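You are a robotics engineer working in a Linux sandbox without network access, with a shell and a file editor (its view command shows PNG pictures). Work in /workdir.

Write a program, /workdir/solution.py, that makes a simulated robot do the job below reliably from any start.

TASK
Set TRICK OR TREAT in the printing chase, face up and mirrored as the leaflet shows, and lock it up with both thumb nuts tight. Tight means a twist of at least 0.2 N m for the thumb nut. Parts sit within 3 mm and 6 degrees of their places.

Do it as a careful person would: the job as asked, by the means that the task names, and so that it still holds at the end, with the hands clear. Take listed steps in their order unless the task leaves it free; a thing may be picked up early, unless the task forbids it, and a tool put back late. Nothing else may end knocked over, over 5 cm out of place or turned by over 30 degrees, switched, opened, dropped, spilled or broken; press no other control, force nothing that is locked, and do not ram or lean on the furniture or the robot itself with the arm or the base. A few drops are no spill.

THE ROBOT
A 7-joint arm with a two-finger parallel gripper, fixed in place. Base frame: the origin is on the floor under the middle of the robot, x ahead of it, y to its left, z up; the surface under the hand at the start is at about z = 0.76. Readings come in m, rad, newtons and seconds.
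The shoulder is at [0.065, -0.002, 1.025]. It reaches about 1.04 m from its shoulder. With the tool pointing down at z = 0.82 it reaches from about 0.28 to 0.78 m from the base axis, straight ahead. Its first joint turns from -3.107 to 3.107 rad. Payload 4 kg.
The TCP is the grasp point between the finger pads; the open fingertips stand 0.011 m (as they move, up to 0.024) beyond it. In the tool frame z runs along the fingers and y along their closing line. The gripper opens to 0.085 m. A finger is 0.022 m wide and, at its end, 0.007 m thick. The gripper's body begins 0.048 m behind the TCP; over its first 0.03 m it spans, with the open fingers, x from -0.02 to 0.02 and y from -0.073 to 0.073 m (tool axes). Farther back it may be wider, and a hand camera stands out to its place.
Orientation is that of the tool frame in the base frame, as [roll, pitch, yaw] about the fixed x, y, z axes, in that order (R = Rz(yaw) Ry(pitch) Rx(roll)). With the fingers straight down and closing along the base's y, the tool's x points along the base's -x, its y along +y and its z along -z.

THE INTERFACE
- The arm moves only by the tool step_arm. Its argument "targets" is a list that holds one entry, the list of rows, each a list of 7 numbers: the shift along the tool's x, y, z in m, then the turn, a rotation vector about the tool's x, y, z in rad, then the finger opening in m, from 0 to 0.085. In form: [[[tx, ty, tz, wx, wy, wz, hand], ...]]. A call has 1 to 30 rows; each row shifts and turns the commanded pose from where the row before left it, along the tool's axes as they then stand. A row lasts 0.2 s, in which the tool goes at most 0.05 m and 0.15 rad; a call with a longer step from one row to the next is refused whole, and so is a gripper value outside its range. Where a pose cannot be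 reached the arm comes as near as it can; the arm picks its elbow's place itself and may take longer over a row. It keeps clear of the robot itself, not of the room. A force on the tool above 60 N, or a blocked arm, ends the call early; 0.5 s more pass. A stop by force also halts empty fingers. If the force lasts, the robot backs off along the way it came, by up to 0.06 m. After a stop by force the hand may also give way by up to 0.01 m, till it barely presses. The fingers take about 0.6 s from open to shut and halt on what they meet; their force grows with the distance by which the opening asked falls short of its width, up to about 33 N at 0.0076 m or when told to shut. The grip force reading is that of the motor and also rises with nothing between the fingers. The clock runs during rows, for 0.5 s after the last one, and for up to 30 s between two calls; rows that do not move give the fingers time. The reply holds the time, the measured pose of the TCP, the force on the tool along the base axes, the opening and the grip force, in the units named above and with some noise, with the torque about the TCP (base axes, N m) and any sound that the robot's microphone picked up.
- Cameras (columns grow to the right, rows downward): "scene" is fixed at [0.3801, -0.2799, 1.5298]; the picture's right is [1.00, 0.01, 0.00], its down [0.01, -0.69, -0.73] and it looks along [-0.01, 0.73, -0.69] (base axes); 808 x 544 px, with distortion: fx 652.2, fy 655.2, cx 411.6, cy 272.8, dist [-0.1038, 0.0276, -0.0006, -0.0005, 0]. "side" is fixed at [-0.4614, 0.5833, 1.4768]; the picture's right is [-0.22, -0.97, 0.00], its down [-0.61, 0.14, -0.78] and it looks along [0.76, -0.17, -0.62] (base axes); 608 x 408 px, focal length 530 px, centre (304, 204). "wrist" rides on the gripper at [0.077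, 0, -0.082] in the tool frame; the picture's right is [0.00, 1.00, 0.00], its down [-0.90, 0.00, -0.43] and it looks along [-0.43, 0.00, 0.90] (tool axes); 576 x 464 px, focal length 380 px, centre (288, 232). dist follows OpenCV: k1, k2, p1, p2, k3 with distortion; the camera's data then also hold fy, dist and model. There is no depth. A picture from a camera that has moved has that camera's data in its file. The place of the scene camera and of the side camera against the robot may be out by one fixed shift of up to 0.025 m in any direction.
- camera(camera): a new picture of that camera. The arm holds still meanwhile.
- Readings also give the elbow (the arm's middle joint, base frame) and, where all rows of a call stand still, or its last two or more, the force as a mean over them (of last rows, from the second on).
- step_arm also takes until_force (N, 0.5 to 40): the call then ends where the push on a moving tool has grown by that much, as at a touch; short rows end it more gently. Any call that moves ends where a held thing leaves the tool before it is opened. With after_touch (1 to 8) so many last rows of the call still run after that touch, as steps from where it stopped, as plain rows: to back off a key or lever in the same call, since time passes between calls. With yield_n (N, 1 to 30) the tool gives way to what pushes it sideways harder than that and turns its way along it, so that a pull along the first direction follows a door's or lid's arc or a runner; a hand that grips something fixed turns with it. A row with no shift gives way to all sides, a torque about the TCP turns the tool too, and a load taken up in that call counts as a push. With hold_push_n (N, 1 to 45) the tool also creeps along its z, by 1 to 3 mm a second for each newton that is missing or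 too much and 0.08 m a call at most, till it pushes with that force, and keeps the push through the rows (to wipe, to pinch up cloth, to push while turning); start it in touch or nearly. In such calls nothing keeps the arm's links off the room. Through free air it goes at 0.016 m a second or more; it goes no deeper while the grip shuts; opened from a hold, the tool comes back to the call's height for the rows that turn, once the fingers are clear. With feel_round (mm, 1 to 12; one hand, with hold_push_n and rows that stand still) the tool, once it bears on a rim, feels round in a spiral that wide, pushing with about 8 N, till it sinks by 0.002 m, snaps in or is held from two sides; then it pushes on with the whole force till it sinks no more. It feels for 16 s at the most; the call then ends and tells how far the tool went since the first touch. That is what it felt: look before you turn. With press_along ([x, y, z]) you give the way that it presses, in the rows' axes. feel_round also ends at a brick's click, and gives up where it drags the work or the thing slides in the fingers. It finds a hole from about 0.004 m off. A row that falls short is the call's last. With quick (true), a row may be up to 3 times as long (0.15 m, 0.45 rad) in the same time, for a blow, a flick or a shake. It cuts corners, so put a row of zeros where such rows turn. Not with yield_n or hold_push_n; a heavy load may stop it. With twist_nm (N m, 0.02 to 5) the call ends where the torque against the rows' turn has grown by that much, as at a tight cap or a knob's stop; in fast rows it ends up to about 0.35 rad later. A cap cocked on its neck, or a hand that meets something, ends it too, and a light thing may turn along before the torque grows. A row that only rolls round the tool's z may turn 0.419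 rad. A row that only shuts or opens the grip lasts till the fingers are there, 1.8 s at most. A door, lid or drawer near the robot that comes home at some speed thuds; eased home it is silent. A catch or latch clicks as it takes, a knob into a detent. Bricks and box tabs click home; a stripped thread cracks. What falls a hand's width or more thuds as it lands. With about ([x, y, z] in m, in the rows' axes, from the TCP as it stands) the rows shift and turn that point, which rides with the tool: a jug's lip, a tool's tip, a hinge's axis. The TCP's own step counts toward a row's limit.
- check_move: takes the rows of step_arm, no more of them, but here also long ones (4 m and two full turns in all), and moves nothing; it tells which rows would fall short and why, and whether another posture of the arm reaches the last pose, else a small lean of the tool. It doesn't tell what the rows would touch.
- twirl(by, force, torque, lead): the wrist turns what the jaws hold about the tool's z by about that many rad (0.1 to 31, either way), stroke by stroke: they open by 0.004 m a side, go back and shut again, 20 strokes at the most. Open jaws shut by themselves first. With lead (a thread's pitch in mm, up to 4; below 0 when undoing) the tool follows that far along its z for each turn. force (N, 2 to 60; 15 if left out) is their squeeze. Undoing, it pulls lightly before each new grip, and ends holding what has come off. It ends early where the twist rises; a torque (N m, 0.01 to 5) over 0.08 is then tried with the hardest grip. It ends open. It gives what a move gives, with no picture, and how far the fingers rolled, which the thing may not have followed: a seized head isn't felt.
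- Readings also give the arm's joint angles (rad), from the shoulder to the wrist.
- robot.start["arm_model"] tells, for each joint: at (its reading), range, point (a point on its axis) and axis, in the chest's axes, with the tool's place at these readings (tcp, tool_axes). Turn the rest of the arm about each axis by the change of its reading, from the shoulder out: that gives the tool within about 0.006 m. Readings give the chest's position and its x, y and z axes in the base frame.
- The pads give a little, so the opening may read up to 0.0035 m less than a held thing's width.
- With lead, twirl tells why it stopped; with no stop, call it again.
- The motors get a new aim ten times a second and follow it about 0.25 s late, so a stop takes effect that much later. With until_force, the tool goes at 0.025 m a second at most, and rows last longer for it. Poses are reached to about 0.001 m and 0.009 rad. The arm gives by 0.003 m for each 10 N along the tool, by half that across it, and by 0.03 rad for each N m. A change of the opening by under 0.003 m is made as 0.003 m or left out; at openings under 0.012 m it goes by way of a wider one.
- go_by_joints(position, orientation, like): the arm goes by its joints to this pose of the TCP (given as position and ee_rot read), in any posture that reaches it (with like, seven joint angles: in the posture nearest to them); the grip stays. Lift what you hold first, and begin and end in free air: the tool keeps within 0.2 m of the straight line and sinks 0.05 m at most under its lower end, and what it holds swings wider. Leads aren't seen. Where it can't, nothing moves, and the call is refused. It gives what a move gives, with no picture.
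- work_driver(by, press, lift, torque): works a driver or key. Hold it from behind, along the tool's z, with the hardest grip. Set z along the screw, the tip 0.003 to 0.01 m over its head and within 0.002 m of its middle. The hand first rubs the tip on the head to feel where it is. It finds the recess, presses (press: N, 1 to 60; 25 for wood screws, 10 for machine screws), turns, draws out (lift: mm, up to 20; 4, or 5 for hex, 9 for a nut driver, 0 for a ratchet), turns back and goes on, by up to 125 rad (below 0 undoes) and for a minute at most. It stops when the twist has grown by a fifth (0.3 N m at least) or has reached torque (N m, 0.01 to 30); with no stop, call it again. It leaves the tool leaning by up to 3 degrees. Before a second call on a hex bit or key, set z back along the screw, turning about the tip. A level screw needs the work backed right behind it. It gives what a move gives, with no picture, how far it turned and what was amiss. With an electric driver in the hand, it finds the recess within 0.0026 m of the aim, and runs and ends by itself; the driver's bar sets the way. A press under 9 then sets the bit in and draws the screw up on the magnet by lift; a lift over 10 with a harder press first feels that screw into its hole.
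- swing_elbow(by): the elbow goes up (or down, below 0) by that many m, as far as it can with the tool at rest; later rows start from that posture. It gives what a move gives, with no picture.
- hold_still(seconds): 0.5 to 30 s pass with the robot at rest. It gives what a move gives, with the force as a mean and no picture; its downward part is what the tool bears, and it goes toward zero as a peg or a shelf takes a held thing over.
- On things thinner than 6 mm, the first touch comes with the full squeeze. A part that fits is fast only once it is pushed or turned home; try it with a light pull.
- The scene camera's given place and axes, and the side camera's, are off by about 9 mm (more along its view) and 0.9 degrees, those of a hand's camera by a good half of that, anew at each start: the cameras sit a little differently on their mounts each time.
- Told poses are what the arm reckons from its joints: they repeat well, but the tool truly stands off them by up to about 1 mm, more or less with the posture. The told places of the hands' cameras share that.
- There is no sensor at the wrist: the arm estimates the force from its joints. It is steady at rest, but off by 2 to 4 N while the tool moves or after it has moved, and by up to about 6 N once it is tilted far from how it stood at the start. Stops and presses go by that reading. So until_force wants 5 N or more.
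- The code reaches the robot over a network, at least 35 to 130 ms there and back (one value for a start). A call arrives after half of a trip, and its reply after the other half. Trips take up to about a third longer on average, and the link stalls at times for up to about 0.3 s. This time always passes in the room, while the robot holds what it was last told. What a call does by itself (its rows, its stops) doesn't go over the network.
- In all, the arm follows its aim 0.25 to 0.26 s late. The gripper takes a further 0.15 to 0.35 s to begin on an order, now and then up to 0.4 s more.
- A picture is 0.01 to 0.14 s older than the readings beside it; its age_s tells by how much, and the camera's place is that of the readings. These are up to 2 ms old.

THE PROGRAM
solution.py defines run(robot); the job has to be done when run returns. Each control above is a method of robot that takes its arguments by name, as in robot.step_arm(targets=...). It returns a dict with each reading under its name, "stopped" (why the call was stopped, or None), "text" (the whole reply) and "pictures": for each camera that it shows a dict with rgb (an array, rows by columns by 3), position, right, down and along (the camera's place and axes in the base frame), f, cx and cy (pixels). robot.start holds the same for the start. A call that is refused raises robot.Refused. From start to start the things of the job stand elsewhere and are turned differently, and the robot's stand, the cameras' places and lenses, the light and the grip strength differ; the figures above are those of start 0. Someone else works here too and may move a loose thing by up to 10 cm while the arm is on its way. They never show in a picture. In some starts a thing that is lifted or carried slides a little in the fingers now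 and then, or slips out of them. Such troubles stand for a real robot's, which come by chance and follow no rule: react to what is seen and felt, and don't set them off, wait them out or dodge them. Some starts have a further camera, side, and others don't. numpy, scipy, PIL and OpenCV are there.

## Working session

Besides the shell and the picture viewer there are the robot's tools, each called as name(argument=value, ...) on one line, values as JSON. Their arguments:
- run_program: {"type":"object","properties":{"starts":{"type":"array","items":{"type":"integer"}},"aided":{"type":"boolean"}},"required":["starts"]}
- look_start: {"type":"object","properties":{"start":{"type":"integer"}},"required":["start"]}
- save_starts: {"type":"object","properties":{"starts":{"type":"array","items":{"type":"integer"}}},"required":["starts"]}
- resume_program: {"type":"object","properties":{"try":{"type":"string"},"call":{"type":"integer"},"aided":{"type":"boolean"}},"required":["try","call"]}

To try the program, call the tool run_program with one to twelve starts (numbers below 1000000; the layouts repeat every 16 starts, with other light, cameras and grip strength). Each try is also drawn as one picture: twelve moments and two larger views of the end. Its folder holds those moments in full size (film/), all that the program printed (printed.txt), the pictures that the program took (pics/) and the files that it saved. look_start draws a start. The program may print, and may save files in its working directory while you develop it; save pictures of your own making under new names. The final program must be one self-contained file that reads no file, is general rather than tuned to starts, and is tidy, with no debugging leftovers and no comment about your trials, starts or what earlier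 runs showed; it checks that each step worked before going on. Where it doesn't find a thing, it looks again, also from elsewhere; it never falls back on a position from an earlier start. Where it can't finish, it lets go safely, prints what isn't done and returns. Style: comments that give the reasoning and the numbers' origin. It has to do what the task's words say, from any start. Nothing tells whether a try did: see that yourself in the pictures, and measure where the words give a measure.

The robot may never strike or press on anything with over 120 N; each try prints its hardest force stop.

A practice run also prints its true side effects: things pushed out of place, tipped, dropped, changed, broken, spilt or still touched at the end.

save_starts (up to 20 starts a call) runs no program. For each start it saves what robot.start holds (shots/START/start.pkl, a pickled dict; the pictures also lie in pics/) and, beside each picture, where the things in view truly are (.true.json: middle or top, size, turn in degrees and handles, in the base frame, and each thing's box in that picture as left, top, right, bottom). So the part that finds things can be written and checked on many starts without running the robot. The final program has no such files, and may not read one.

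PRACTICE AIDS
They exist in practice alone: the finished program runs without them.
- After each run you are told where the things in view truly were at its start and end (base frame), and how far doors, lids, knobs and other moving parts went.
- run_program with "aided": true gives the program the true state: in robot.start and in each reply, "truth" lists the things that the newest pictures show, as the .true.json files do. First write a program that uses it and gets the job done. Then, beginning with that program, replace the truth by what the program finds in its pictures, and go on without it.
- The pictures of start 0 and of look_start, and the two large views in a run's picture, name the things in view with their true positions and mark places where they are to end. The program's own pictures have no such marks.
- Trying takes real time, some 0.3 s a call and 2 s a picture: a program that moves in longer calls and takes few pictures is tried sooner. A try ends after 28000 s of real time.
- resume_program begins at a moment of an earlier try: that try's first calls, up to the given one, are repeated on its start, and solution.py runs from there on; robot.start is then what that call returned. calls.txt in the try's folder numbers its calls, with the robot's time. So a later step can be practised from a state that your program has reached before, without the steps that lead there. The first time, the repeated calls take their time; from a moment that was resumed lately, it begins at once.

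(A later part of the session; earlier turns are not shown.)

View /workdir/view/a.png

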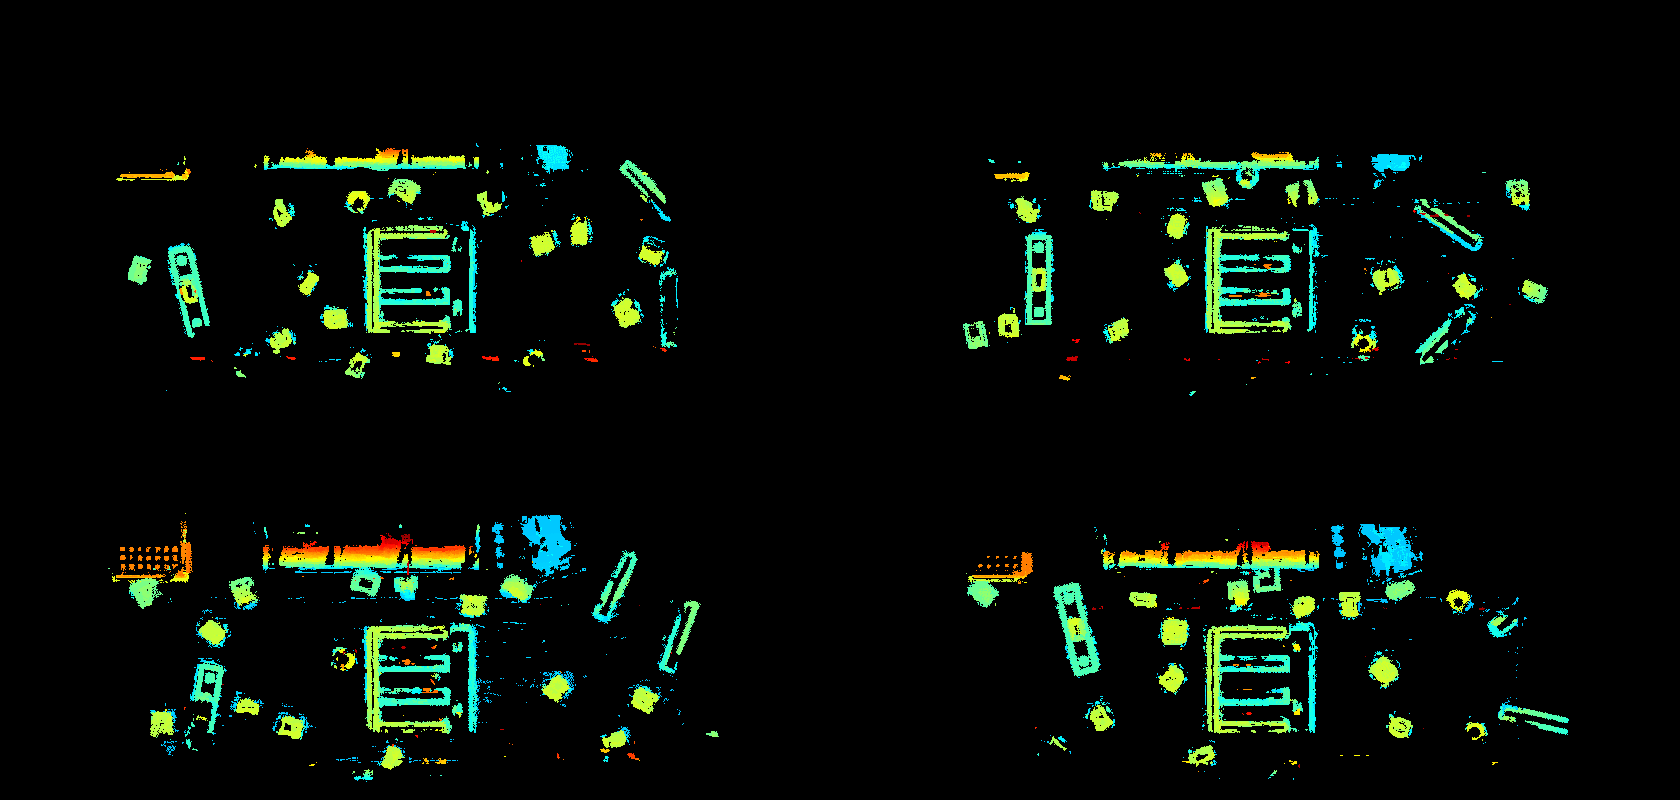

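```bash
cd /workdir && ls && ls src dev data | head -120 && wc -l src/* && cat mk.sh && cat src/a_head.py src/b_arm.py
```

```text
data
dev
mk.sh
pics
runs
shots
solution.py
src
start0
view
data:
c0.pkl
c1.pkl
c10.pkl
c11.pkl
c12.pkl
c13.pkl
c14.pkl
c15.pkl
c2.pkl
c3.pkl
c4.pkl
c5.pkl
c6.pkl
c7.pkl
c8.pkl
c9.pkl
col.pkl
p0.npy
p1.npy
p10.npy
p11.npy
p12.npy
p13.npy
p14.npy
p15.npy
p2.npy
p3.npy
p4.npy
p5.npy
p6.npy
p7.npy
p8.npy
p9.npy
s0.pkl
s1.pkl
s10.pkl
s11.pkl
s12.pkl
s13.pkl
s14.pkl
s15.pkl
s2.pkl
s3.pkl
s4.pkl
s5.pkl
s6.pkl
s7.pkl
s8.pkl
s9.pkl

dev:
base0.py
base1.py
chase_fit.npy
chase_fit11.npy
chase_fit14.npy
chase_fitb11.npy
chase_fitb14.npy
collect.py
geo.py
glyphs.pkl
m_chase.py
m_chase2.py
m_fing.py
m_glyph.py
m_glyph0.py
m_glyph2.py
m_parts.py
m_told.py
meas.py
mont.py
off.py
polys.pkl
sub.py
t_board.py
t_cal.py
t_col.py
t_hand.py
t_scene.py
t_st.py

src:
a_head.py
b_arm.py
c_shapes.py
d_vision.py
e_bench.py
g_job.py
  105 src/a_head.py
  180 src/b_arm.py
  233 src/c_shapes.py
  345 src/d_vision.py
  105 src/e_bench.py
   60 src/g_job.py
 1028 total
#!/bin/sh
# usage: mk.sh [extra files]
cat src/*.py "$@" > solution.py && python3 -c "import ast;ast.parse(open('solution.py').read())"
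"""Set TRICK OR TREAT in the chase and lock it up.

The leaflet's order is followed: spacing bars, three rows of type, lock bar, thumb nuts.

How it works
  * The wrist camera is calibrated on the fingers, then surveys the bench. Stereo gives a cloud
    of obstacles, and the parts are found by fitting their known shapes to the pictures.
  * A part that can't go straight to its place (tipped over, far out, hemmed in) is first
    carried to a clear spot on the board, and turned upright there.
  * Above its place, the held part and the chase are measured in one picture, so that errors of
    the camera and the arm cancel, and so does any sliding in the fingers.
  * Each placing is checked in a new picture, and the whole forme before it is locked.

Lengths are in metres and angles in radians. A pose is a 4 x 4 matrix in the base frame. Sizes of
the parts and of the hand were measured in close wrist and scene pictures.
"""
import functools
import itertools

import cv2
import numpy as np
from scipy import ndimage, sparse
from scipy.spatial import ConvexHull, cKDTree
from scipy.spatial.transform import Rotation

MM = 1e-3
DEG = np.pi / 180
X, Y, Z = np.eye(3)


# ---------------------------------------------------------------------------------- geometry

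def pose(rotation=None, position=None):
    out = np.eye(4)
    if rotation is not None:
        out[:3, :3] = rotation
    if position is not None:
        out[:3, 3] = position
    return out


def turn(vector):
    """Rotation matrix (or matrices) of a rotation vector."""
    return Rotation.from_rotvec(vector).as_matrix()


def turn_between(a, b):
    """Rotation vector, in the base's axes, that takes pose a's orientation to b's."""
    return Rotation.from_matrix(b[:3, :3] @ a[:3, :3].T).as_rotvec()


def inverse(t):
    return pose(t[:3, :3].T, -t[:3, :3].T @ t[:3, 3])


def apply(t, points):
    return np.asarray(points) @ t[:3, :3].T + t[:3, 3]


def shifted(t, by):
    return pose(t[:3, :3], t[:3, 3] + by)


def nudged(t, step):
    """Pose t shifted by step[:3] and turned about its own origin by step[3:]."""
    return pose(turn(step[3:]) @ t[:3, :3], t[:3, 3] + step[:3])


def unit(v):
    v = np.asarray(v, float)
    return v / (np.linalg.norm(v, axis=-1, keepdims=True) + 1e-12)


def norm(v):
    return np.linalg.norm(v, axis=-1)


def angle(a, b):
    return np.arccos(np.clip(np.sum(unit(a) * unit(b), axis=-1), -1, 1))


def swing_onto(a, b):
    """The smallest rotation that takes direction a to direction b."""
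    axis = np.cross(a, b)
    if norm(axis) < 1e-9:
        axis = np.cross(a, X if abs(a[0]) < 0.9 else Y)
    return turn(unit(axis) * angle(a, b))


def grid(*axes):
    return np.stack(np.meshgrid(*axes, indexing="ij"), -1).reshape(-1, len(axes))


def span(low, high, step):
    """Evenly spaced values from low to high, about a step apart."""
    return np.linspace(low, high, int(round((high - low) / step)) + 1)


def line(a, b, step):
    """Poses on the straight way from a (left out) to b, at most a step and 0.1 rad apart."""
    whole = np.r_[(b - a)[:3, 3], turn_between(a, b)]
    count = int(max(1, np.ceil(norm(whole[:3]) / step), np.ceil(norm(whole[3:]) / 0.1)))
    return np.array([nudged(a, whole * (k + 1) / count) for k in range(count)])


# ---------------------------------------------------------------------------------- the robot

OPEN = 0.085
# The wrist camera's place in the tool frame, by design. Its true place is found on each run.
MOUNT = pose(turn([-0.34757, -0.34830, 1.54304]), [0.0768, 0, -0.0812])


class Failed(Exception):
    """A step didn't work. The caller may try it another way."""


def fingertip(opening):
    """How far the fingertips stand beyond the TCP. They swing on an arc as the jaws shut."""
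    return np.interp(opening / MM, [12.4, 20.5, 30.4, 40.3, 55.2, 70.4, 85.3],
                     [24.26, 24.09, 23.46, 22.41, 19.9, 16.25, 10.91]) * MM


def hand_boxes(opening):
    """Boxes (low corner, high corner) in the tool frame that enclose the hand.

    The first two are the fingertips, and the first six the whole fingers.
    """
    half, tip = opening / 2 / MM, fingertip(opening) / MM
    boxes = []
    for wide, thick, back, front in ((11, 7, tip - 12, tip), (11, 14, tip - 38, tip - 12),
                                     (20, 32, -60, tip - 38)):
        boxes += [[(-wide, half, back), (wide, half + thick, front)],
                  [(-wide, -half - thick, back), (wide, -half, front)]]
    boxes += [[(-20, -73, -100), (20, 73, -48)],      # palm and linkage
              [(-45, -45, -360), (45, 45, -95)],      # wrist
              [(-63, -19, -115), (-20, 19, -73)],     # box on the palm's back
              [(20, -18, -118), (105, 18, -72)],      # camera
              [(30, -46, -162), (88, 46, -128)]]      # white housing above it
    return np.array(boxes) * MM


class Kinematics:
    """The arm's model, solved in closed form for elbow-up postures (third joint at zero)."""

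    def __init__(self, start):
        model = start["arm_model"]
        self.at, self.limits = np.array(model["at"]), np.array(model["range"])
        chest = pose(np.array(start["chest axes"]).T, start["chest position"])
        self.points = apply(chest, model["point"])
        self.axes = unit(np.array(model["axis"]) @ chest[:3, :3].T)
        self.tool = chest @ pose(np.array(model["tool_axes"]).T, model["tcp"])
        # With all joints at zero the arm points straight up, which lays out its lengths.
        links = [t[0] for t in self.links(np.zeros((1, 7)))]
        points = np.array([apply(t, p) for t, p in zip(links, self.points)])
        self.upright = links[-1] @ self.tool
        self.shoulder = np.r_[points[0, :2], points[1, 2]]
        self.upper, self.fore, self.hand = np.diff([*points[1::2, 2], self.upright[2, 3]])
        self.aside = self.shoulder[1] - self.upright[1, 3]

    def links(self, joints):
        total = np.tile(np.eye(4), (len(joints), 1, 1))
        for change, point, axis in zip((joints - self.at).T, self.points, self.axes):
            step = np.tile(np.eye(4), (len(joints), 1, 1))
            step[:, :3, :3] = turn(change[:, None] * axis)
            step[:, :3, 3] = point - step[:, :3, :3] @ point
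            total = total @ step
            yield total

    def forward(self, joints):
        return list(self.links(joints))[-1] @ self.tool

    def solve(self, poses):
        """Joint angles for each pose, and how far (rad) they keep from trouble: < 0 is too near."""
        poses = np.reshape(poses, (-1, 4, 4))
        wrist = poses[:, :3, 3] - self.hand * poses[:, :3, 2] - self.shoulder
        out = np.sqrt(np.maximum(norm(wrist[:, :2]) ** 2 - self.aside ** 2, 1e-6))
        q = np.zeros((len(poses), 7))
        q[:, 0] = np.arctan2(wrist[:, 1], wrist[:, 0]) + np.arctan2(self.aside, out)
        q[:, 3] = np.arccos(np.clip((out ** 2 + wrist[:, 2] ** 2 - self.upper ** 2 - self.fore ** 2)
                                    / (2 * self.upper * self.fore), -1, 1))
        q[:, 1] = np.arctan2(out, wrist[:, 2]) - np.arctan2(
            self.fore * np.sin(q[:, 3]), self.upper + self.fore * np.cos(q[:, 3]))
        forearm = turn(q[:, :1] * Z) @ turn((q[:, 1:2] + q[:, 3:4]) * Y)
        rest = forearm.transpose(0, 2, 1) @ poses[:, :3, :3] @ self.upright[:3, :3].T
        q[:, 4] = -np.arctan2(rest[:, 1, 2], rest[:, 0, 2])
        q[:, 5] = np.arccos(np.clip(rest[:, 2, 2], -1, 1))
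        q[:, 6] = -np.arctan2(rest[:, 2, 1], -rest[:, 2, 0])
        room = np.minimum(q - self.limits[:, 0], self.limits[:, 1] - q).min(1) - 0.08
        # A straight elbow or a straight wrist is singular, and so is a wrist over the base.
        return q, np.minimum.reduce([room, q[:, 3] - 0.4, q[:, 5] - 0.3, 5 * (out - 0.15)])


class Arm:
    """Moves the tool to poses, and takes wrist pictures."""

    def __init__(self, robot):
        self.robot = robot
        self.model = Kinematics(robot.start)
        # The camera's told place is a little truer than the TCP's reading. This is the difference
        # at the last picture; all poses outside this class are in the camera's terms.
        self.offset = np.zeros(3)
        self.opening = OPEN
        self.note(robot.start)
        self.aim = self.told
        # The camera may be told as standing a little farther along its own axis.
        told_eye = apply(inverse(self.told @ MOUNT), robot.start["pictures"]["wrist"]["position"])
        self.mount = self.told_mount = MOUNT @ pose(position=told_eye * Z)

    def note(self, reply):
        self.reply = reply
        self.told = pose(Rotation.from_euler("xyz", reply["ee_rot"]).as_matrix(), reply["position"])
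        self.joints = np.array(reply["joint angles"])
        self.force = np.array(reply["ft_force"])
        self.width = reply["grip_width"]

    @property
    def tool(self):
        return shifted(self.told, self.offset)

    @property
    def target(self):
        return shifted(self.aim, self.offset)

    def call(self, control, **arguments):
        try:
            self.note(getattr(self.robot, control)(**arguments))
        except self.robot.Refused as refusal:
            raise Failed(f"{control} was refused: {refusal}") from None
        return self.reply["stopped"]

    def rows(self, rows, **stops):
        return self.call("step_arm", targets=[[[*map(float, row), float(self.opening)]
                                               for row in rows]], **stops)

    def follow(self, poses, rest=1, **stops):
        """Go through poses, one a row. Returns why the arm stopped short, or None."""
        rows = []
        for goal in poses:
            goal = shifted(goal, -self.offset)
            rows.append(np.r_[(goal - self.aim)[:3, 3] @ self.aim[:3, :3],
                              turn_between(self.aim, goal) @ self.aim[:3, :3]])
            self.aim = goal
        rows += [np.zeros(6)] * rest
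        stopped = None
        while rows and not stopped:
            stopped, rows = self.rows(rows[:30], **stops), rows[30:]
        if not stopped and norm((self.told - self.aim)[:3, 3]) > 0.008:
            stopped = "fell short"
        if stopped:
            self.aim = self.told
        return stopped

    def move(self, goal, step=0.02, **options):
        return self.follow(line(self.target, goal, step), **options)

    def swing(self, goal):
        """Go to a nearby pose by the joints, which puts the elbow back in its place."""
        goal = shifted(goal, -self.offset)
        stopped = self.call("go_by_joints", position=goal[:3, 3].tolist(),
                            orientation=Rotation.from_matrix(goal[:3, :3]).as_euler("xyz").tolist(),
                            like=self.model.solve(goal)[0][0].tolist())
        self.aim = self.told if stopped else goal
        if stopped:
            raise Failed(f"the arm was stopped on its way: {stopped}")

    def run(self, path):
        """Follow a long path in pieces. Left alone, the elbow drifts and joints hit their ends."""
        for piece in np.array_split(path, 1 + len(path) // 16):
            stopped = self.follow(piece)
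            if stopped and norm(self.force) > 20:
                raise Failed(f"the arm was stopped on its way: {stopped}")
            if stopped or np.abs(self.joints - self.model.solve(piece[-1])[0]).max() > 0.25:
                self.swing(piece[-1])

    def grip(self, opening):
        self.opening = float(np.clip(opening, 0, OPEN))
        self.rows([np.zeros(6)] * 2)

    def picture(self):
        picture = self.robot.camera(camera="wrist")["pictures"]["wrist"]
        view = View(picture, self.told_mount, self.mount, self.width)
        self.offset = view.tool[:3, 3] - self.told[:3, 3]
        return view
```

```bash
cd /workdir && cat src/c_shapes.py
```

```text
# ---------------------------------------------------------------------------------- shapes

WOOD, INK, RED, BRASS, STEEL = range(5)


def rectangle(x0, x1, y0, y1):
    return [(x0, y0), (x1, y0), (x1, y1), (x0, y1)]


def circle(x, y, radius, corners=24):
    t = np.arange(corners) * 2 * np.pi / corners
    return np.c_[x + radius * np.cos(t), y + radius * np.sin(t)]


def mirrored(half, flip=(-1, 1)):
    return list(half) + [tuple(np.multiply(p, flip)) for p in half[::-1]]


def inside(outline, points):
    outline = np.array(outline, np.float32)
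    return np.array([cv2.pointPolygonTest(outline, (float(x), float(y)), True) for x, y in points])


def middles(length, step):
    """Fractions of a length at the middles of equal pieces, each about a step long."""
    count = max(1, int(round(length / step)))
    return (np.arange(count) + 0.5) / count


class Shape:
    """What a thing looks like and the room it takes, in its own frame. It is built in mm.

    edges:   rows of point, direction, the normals of the two faces that meet there, and style
    patches: rows of point, normal and colour
    solids:  convex pieces, as their corners
    """
    SHARP, ROUND, INKED = range(3)

    def __init__(self, step):
        self.step, self.edges, self.patches, self.solids = step, [], [], []

    def edge(self, a, b, one, other, style=SHARP, step=None):
        a, b = np.array(a, float), np.array(b, float)
        for t in middles(norm(b - a), step or self.step):
            self.edges.append(np.r_[(a + t * (b - a)) * MM, unit(b - a), one, other, style])

    def loop(self, outline, z, style=SHARP, step=None):
        for a, b in zip(outline, np.roll(outline, -1, 0)):
            if norm(a - b) > 0.5:
                self.edge([*a, z], [*b, z], Z, Z, style, step)

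    def patch(self, point, normal, colour):
        self.patches.append(np.r_[np.multiply(point, MM), normal, colour])

    def prism(self, outline, low, high, colour, top=True):
        """An upright prism on a convex outline that runs anticlockwise."""
        outline = np.array(outline, float)
        after = np.roll(outline, -1, 0)
        normals = unit(np.cross(np.c_[after - outline, np.zeros(len(outline))], Z))
        style = self.ROUND if len(outline) > 4 else self.SHARP
        for a, b, normal, before in zip(outline, after, normals, np.roll(normals, 1, 0)):
            self.edge([*a, low], [*b, low], normal, -Z)
            self.edge([*a, high], [*b, high], normal, Z)
            self.edge([*a, low], [*a, high], normal, before, style)
            for s, t in grid(middles(norm(b - a), 2 * self.step), middles(high - low, 2 * self.step)):
                self.patch([*(a + s * (b - a)), low + t * (high - low)], normal, colour)
        size = np.ptp(outline, axis=0)
        face = outline.min(0) + size * grid(*[middles(s, 1.4 * self.step) for s in size])
        for x, y in face[inside(outline, face) > 1]:
            self.patch([x, y, low], -Z, colour)
            if top:
                self.patch([x, y, high], Z, colour)
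        self.solids.append(np.array([[*p, z] for z in (low, high) for p in outline]) * MM)
        return self

    def done(self):
        self.edges, self.patches = np.array(self.edges), np.array(self.patches)
        self.planes = [np.unique(ConvexHull(s).equations.round(7), axis=0) for s in self.solids]
        # Where two pieces join flush there is no edge to see.
        point, one, other = self.edges[:, :3], self.edges[:, 6:9] * 1e-4, self.edges[:, 9:12] * 1e-4
        flush = (self.holds(point + one - other) | self.holds(point + other - one)) \
            & ~self.holds(point + one + other) & (norm(one - other) > 1e-4)
        self.edges = self.edges[~flush]
        self.corners = np.vstack(self.solids)
        self.middle = (self.corners.min(0) + self.corners.max(0)) / 2
        self.radius = norm(self.corners - self.middle).max()
        return self

    def gap(self, points):
        """About how far points are outside the thing; below zero they are in it."""
        return np.min([(points @ p[:, :3].T + p[:, 3]).max(-1) for p in self.planes], axis=0)

    def holds(self, points):
        return self.gap(points) < 0

    def hides(self, points, eyes):
        """Whether the thing is in the way between points and eyes (arrays that broadcast)."""
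        hidden = False
        for planes in self.planes:
            here = points @ planes[:, :3].T + planes[:, 3] + 0.2 * MM
            there = eyes @ planes[:, :3].T + planes[:, 3]
            crossing = here / (here - there + 1e-12)
            enters = np.where(there < here, crossing, 0).max(-1)
            leaves = np.where(there < here, 1, crossing).min(-1)
            hidden = hidden | (np.maximum(enters, 0) < leaves)
        return hidden

    def shows(self, eyes):
        """Which edges and which patches can be seen from each eye (in the thing's frame)."""
        eyes = eyes[:, None]
        sight = unit(eyes - self.edges[:, :3])
        one, other = (np.sum(sight * self.edges[:, k:k + 3], -1) for k in (6, 9))
        style = self.edges[:, 12]
        edges = np.where(style == self.ROUND, one * other < 0,
                         np.maximum(one, other) > np.where(style == self.INKED, 0.3, 0.05))
        facing = np.sum(unit(eyes - self.patches[:, :3]) * self.patches[:, 3:6], -1)
        facing[facing < 0.3] = 0
        if len(self.solids) > 1:
            edges &= ~self.hides(self.edges[:, :3], eyes)
            facing *= ~self.hides(self.patches[:, :3], eyes)
        return edges, facing


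def box_skin(low, high, step):
    """Points all over a box."""
    points = grid(*[span(a, b, min(step, b - a)) for a, b in zip(low, high)])
    return points[(np.isclose(points, low) | np.isclose(points, high)).any(1)]


# The type as it is seen from above, traced from close pictures (mm): the block's width, the
# outline of the inked face, and its holes.
GLYPHS = {
    "K": (24, [(-10.8, 12.5), (10.8, 12.5), (10.8, 7.3), (9.3, 7.3), (9.3, -7.3), (10.8, -7.3),
               (10.8, -12.5), (0.7, -12.5), (0.7, -7.3), (1.9, -7.3), (1.9, -3.3), (0.9, -2.9),
               (-3.4, -12.5), (-10.8, -12.5), (-10.8, -7.3), (-9, -7.1), (-4.8, 2.6), (-9.2, 7.3),
               (-10.8, 7.3)],
          [(-2.1, 7.2), (1.9, 7.2), (1.9, 3.1)]),
    "C": (19, mirrored([(8.3, 0), (7.4, 5.6), (5.2, 9.8), (2.6, 11.8), (-1.4, 12.5), (-5, 12),
                        (-8.3, 10.3), (-8.3, 2.3), (-2.5, 2.3), (-2.4, 5.6), (-1.2, 6.9),
                        (0.1, 6.2), (0.5, 4)], (1, -1))),
    "I": (14, mirrored([(5.85, 12.5), (5.85, 7.3), (4.3, 7.3), (4.3, -7.3), (5.85, -7.3),
                        (5.85, -12.5)])),
    "R": (22, [(9.85, 12.5), (9.85, 7.3), (8.6, 7.3), (8.6, -7.3), (9.85, -7.3), (9.85, -12.5),
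               (-9.85, -12.5), (-9.85, -7.3), (-8.7, -7.2), (-8.5, -3.5), (-7.8, -1.9),
               (-6.3, -0.9), (-7.9, 0.9), (-8.7, 3.5), (-8.6, 7.6), (-7.5, 10.1), (-5.8, 11.7),
               (-3.2, 12.5)],
          [(1.3, 6.9), (1.3, 2.1), (-0.6, 2.3), (-1.4, 3.5), (-1.4, 5.7), (-0.6, 6.8)],
          [(1.3, -2.3), (1.3, -7.2), (-1.4, -7.3), (-1.4, -3.6), (-0.6, -2.5)]),
    "T": (20, mirrored([(8.8, 12.5), (8.8, 4.8), (4.6, 4.8), (4.6, 7), (3.4, 7), (3.4, -7.3),
                        (4.9, -7.3), (4.9, -12.5)])),
    "O": (23, mirrored(mirrored([(0, 12.5), (3.4, 12.1), (6.4, 10.4), (8.7, 7.2), (10, 3.2),
                                 (10.3, 0)], (1, -1))),
          mirrored(mirrored([(0, 6.9), (1.2, 6.5), (1.8, 5.2)], (1, -1)))),
    "A": (21, mirrored([(4.3, 12.5), (8.2, -7.2), (9.3, -7.3), (9.3, -12.5)]),
          mirrored([(0, 5.3), (1.1, -1.3)]), mirrored([(1.7, -4.7), (2, -7.2)])),
    "E": (16, [(6.8, 12.5), (6.8, 7.3), (5.7, 7.3), (5.7, -7.3), (6.8, -7.3), (6.8, -12.5),
               (-6.8, -12.5), (-6.8, -2.3), (-2.3, -2.3), (-2.3, -7.1), (0, -7.1), (0, -1.7),
               (-1.8, -1.6), (-1.8, 2), (0, 2.2), (0, 7.1), (-2.3, 7.1), (-2.3, 2.8), (-6.8, 2.8),
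               (-6.8, 12.5)]),
    "pumpkin": (25, [(-2.2, 6.5), (-2.9, 12), (0, 12.5), (1.4, 6.4)] + mirrored(
        [(4.5, 6.5), (7.5, 5.2), (10, 2), (11.3, -2.7), (10.4, -7), (7.8, -10.6), (4.8, -11.9),
         (2.6, -11.7), (0, -12.4)]),
        [(4.3, 2.9), (2.2, -1.5), (6.4, -1.5)], [(-4.3, 2.9), (-2.2, -1.5), (-6.4, -1.5)],
        mirrored([(1.2, -7.3), (1.3, -6.1), (4, -5.7), (6.5, -4.7), (5.2, -7.3), (2.8, -8.9),
                  (0, -9.4)])),
    "bat": (29, mirrored([(0, 5.2), (1.6, 7.5), (2, 2.3), (3.2, 2.6), (7.4, 7.3), (13.3, -0.4),
                          (9.9, -0.6), (8.2, -5.2), (5.3, -3.5), (3.3, -7), (1.7, -6), (0, -7.5)])),
}
# A block is 30 mm long. Its body is 21.3 mm high, and the inked face stands 2 mm above that.
BODY, FACE = 21.3, 23.3


def block_shape(width, *outlines):
    shape = Shape(4).prism(rectangle(-width / 2, width / 2, -15, 15), 0, BODY, WOOD, top=False)
    for k, outline in enumerate(outlines):
        outline = np.array(outline, float)
        if (cv2.contourArea(outline.astype(np.float32), True) > 0) != (k == 0):
            outline = outline[::-1]                    # so that the ink is always on the left
        shape.loop(outline, FACE, Shape.INKED, 2.5)
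    face = grid(span(0.8 - width / 2, width / 2 - 0.8, 2), span(-14, 14, 2))
    depth = np.min([inside(o, face) * (-1 if k else 1) for k, o in enumerate(outlines)], axis=0)
    for (x, y), d in zip(face, depth):
        if abs(d) > 0.6:
            shape.patch([x, y, FACE if d > 0 else BODY + 1], Z, INK if d > 0 else WOOD)
    return shape.done()


# The chase's frame has its origin on the floor, in the middle of the closed wall, with x along the
# rows towards the studs. These are mm.
STUD_X, STUD_Y, STUD_TOP = 115.3, 46.45, 20
GROOVE_Y, GROOVE_DEPTH = 23.4, 2.5
BOARD_SIZE = np.array([0.740, 0.232])
BOARD_DOWN, TABLE_DOWN = 10 * MM, 16 * MM             # below the chase's floor


def chase_shape():
    shape = Shape(5).prism(rectangle(-11.5, 136.4, -74, 74), -10, 0, STEEL)
    shape.prism(rectangle(-11.5, 0, -74, 74), 0, 12, STEEL)
    for side in (1, -1):
        shape.prism(rectangle(0, 100, *sorted((side * 62.4, side * 74))), 0, 12, STEEL)
        shape.prism(circle(STUD_X, side * STUD_Y, 3, 12), 0, STUD_TOP, STEEL)
        shape.loop(np.array(rectangle(0.7, 100.9, side * 14.8, side * 32)), 0)
    return shape.done()


def lock_shape():
    shape = Shape(4).prism(rectangle(-14, 14, -61, 61), 0, 12, STEEL)
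    for side in (1, -1):
        shape.loop(circle(0, side * STUD_Y, 3.5, 12), 12)
    return shape.prism(rectangle(-7, 7, -12, 12), 12, 26, INK).done()


def finger_shape(opening):
    """The edges of the two fingertips that the wrist camera sees well, in the tool frame."""
    shape, half, tip = Shape(2), opening / 2 / MM, fingertip(opening) / MM
    for side in (1, -1):
        inner, seam, outer = side * (half - 0.06), side * (half + 1.49), side * (half + 6.58)
        for a, b in (((10.88, seam, -36), (10.88, seam, -5)), ((10.88, outer, -36), (10.88, outer, -5)),
                     ((-10.88, inner, -20), (-10.88, inner, -5)), ((-6, inner, 0), (6, inner, 0)),
                     ((10.88, seam, -37.35), (10.88, outer, -37.35)),
                     ((10.88, seam, -3.17), (10.88, outer, -3.17))):
            shape.edge(a + tip * Z, b + tip * Z, X, X)
    return np.array(shape.edges)


SHAPES = {name: block_shape(*glyph) for name, glyph in GLYPHS.items()}
SHAPES["bar"] = Shape(4).prism(rectangle(-49.5, 49.5, -8, 8), 0, 15, RED).done()
SHAPES["lock"] = lock_shape()
SHAPES["nut"] = Shape(3).prism(circle(0, 0, 7), 0, 15.5, BRASS) \
    .prism(circle(0, 0, 12.8), 15.5, 25.7, BRASS).done()
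SHAPES["chase"] = chase_shape()
```

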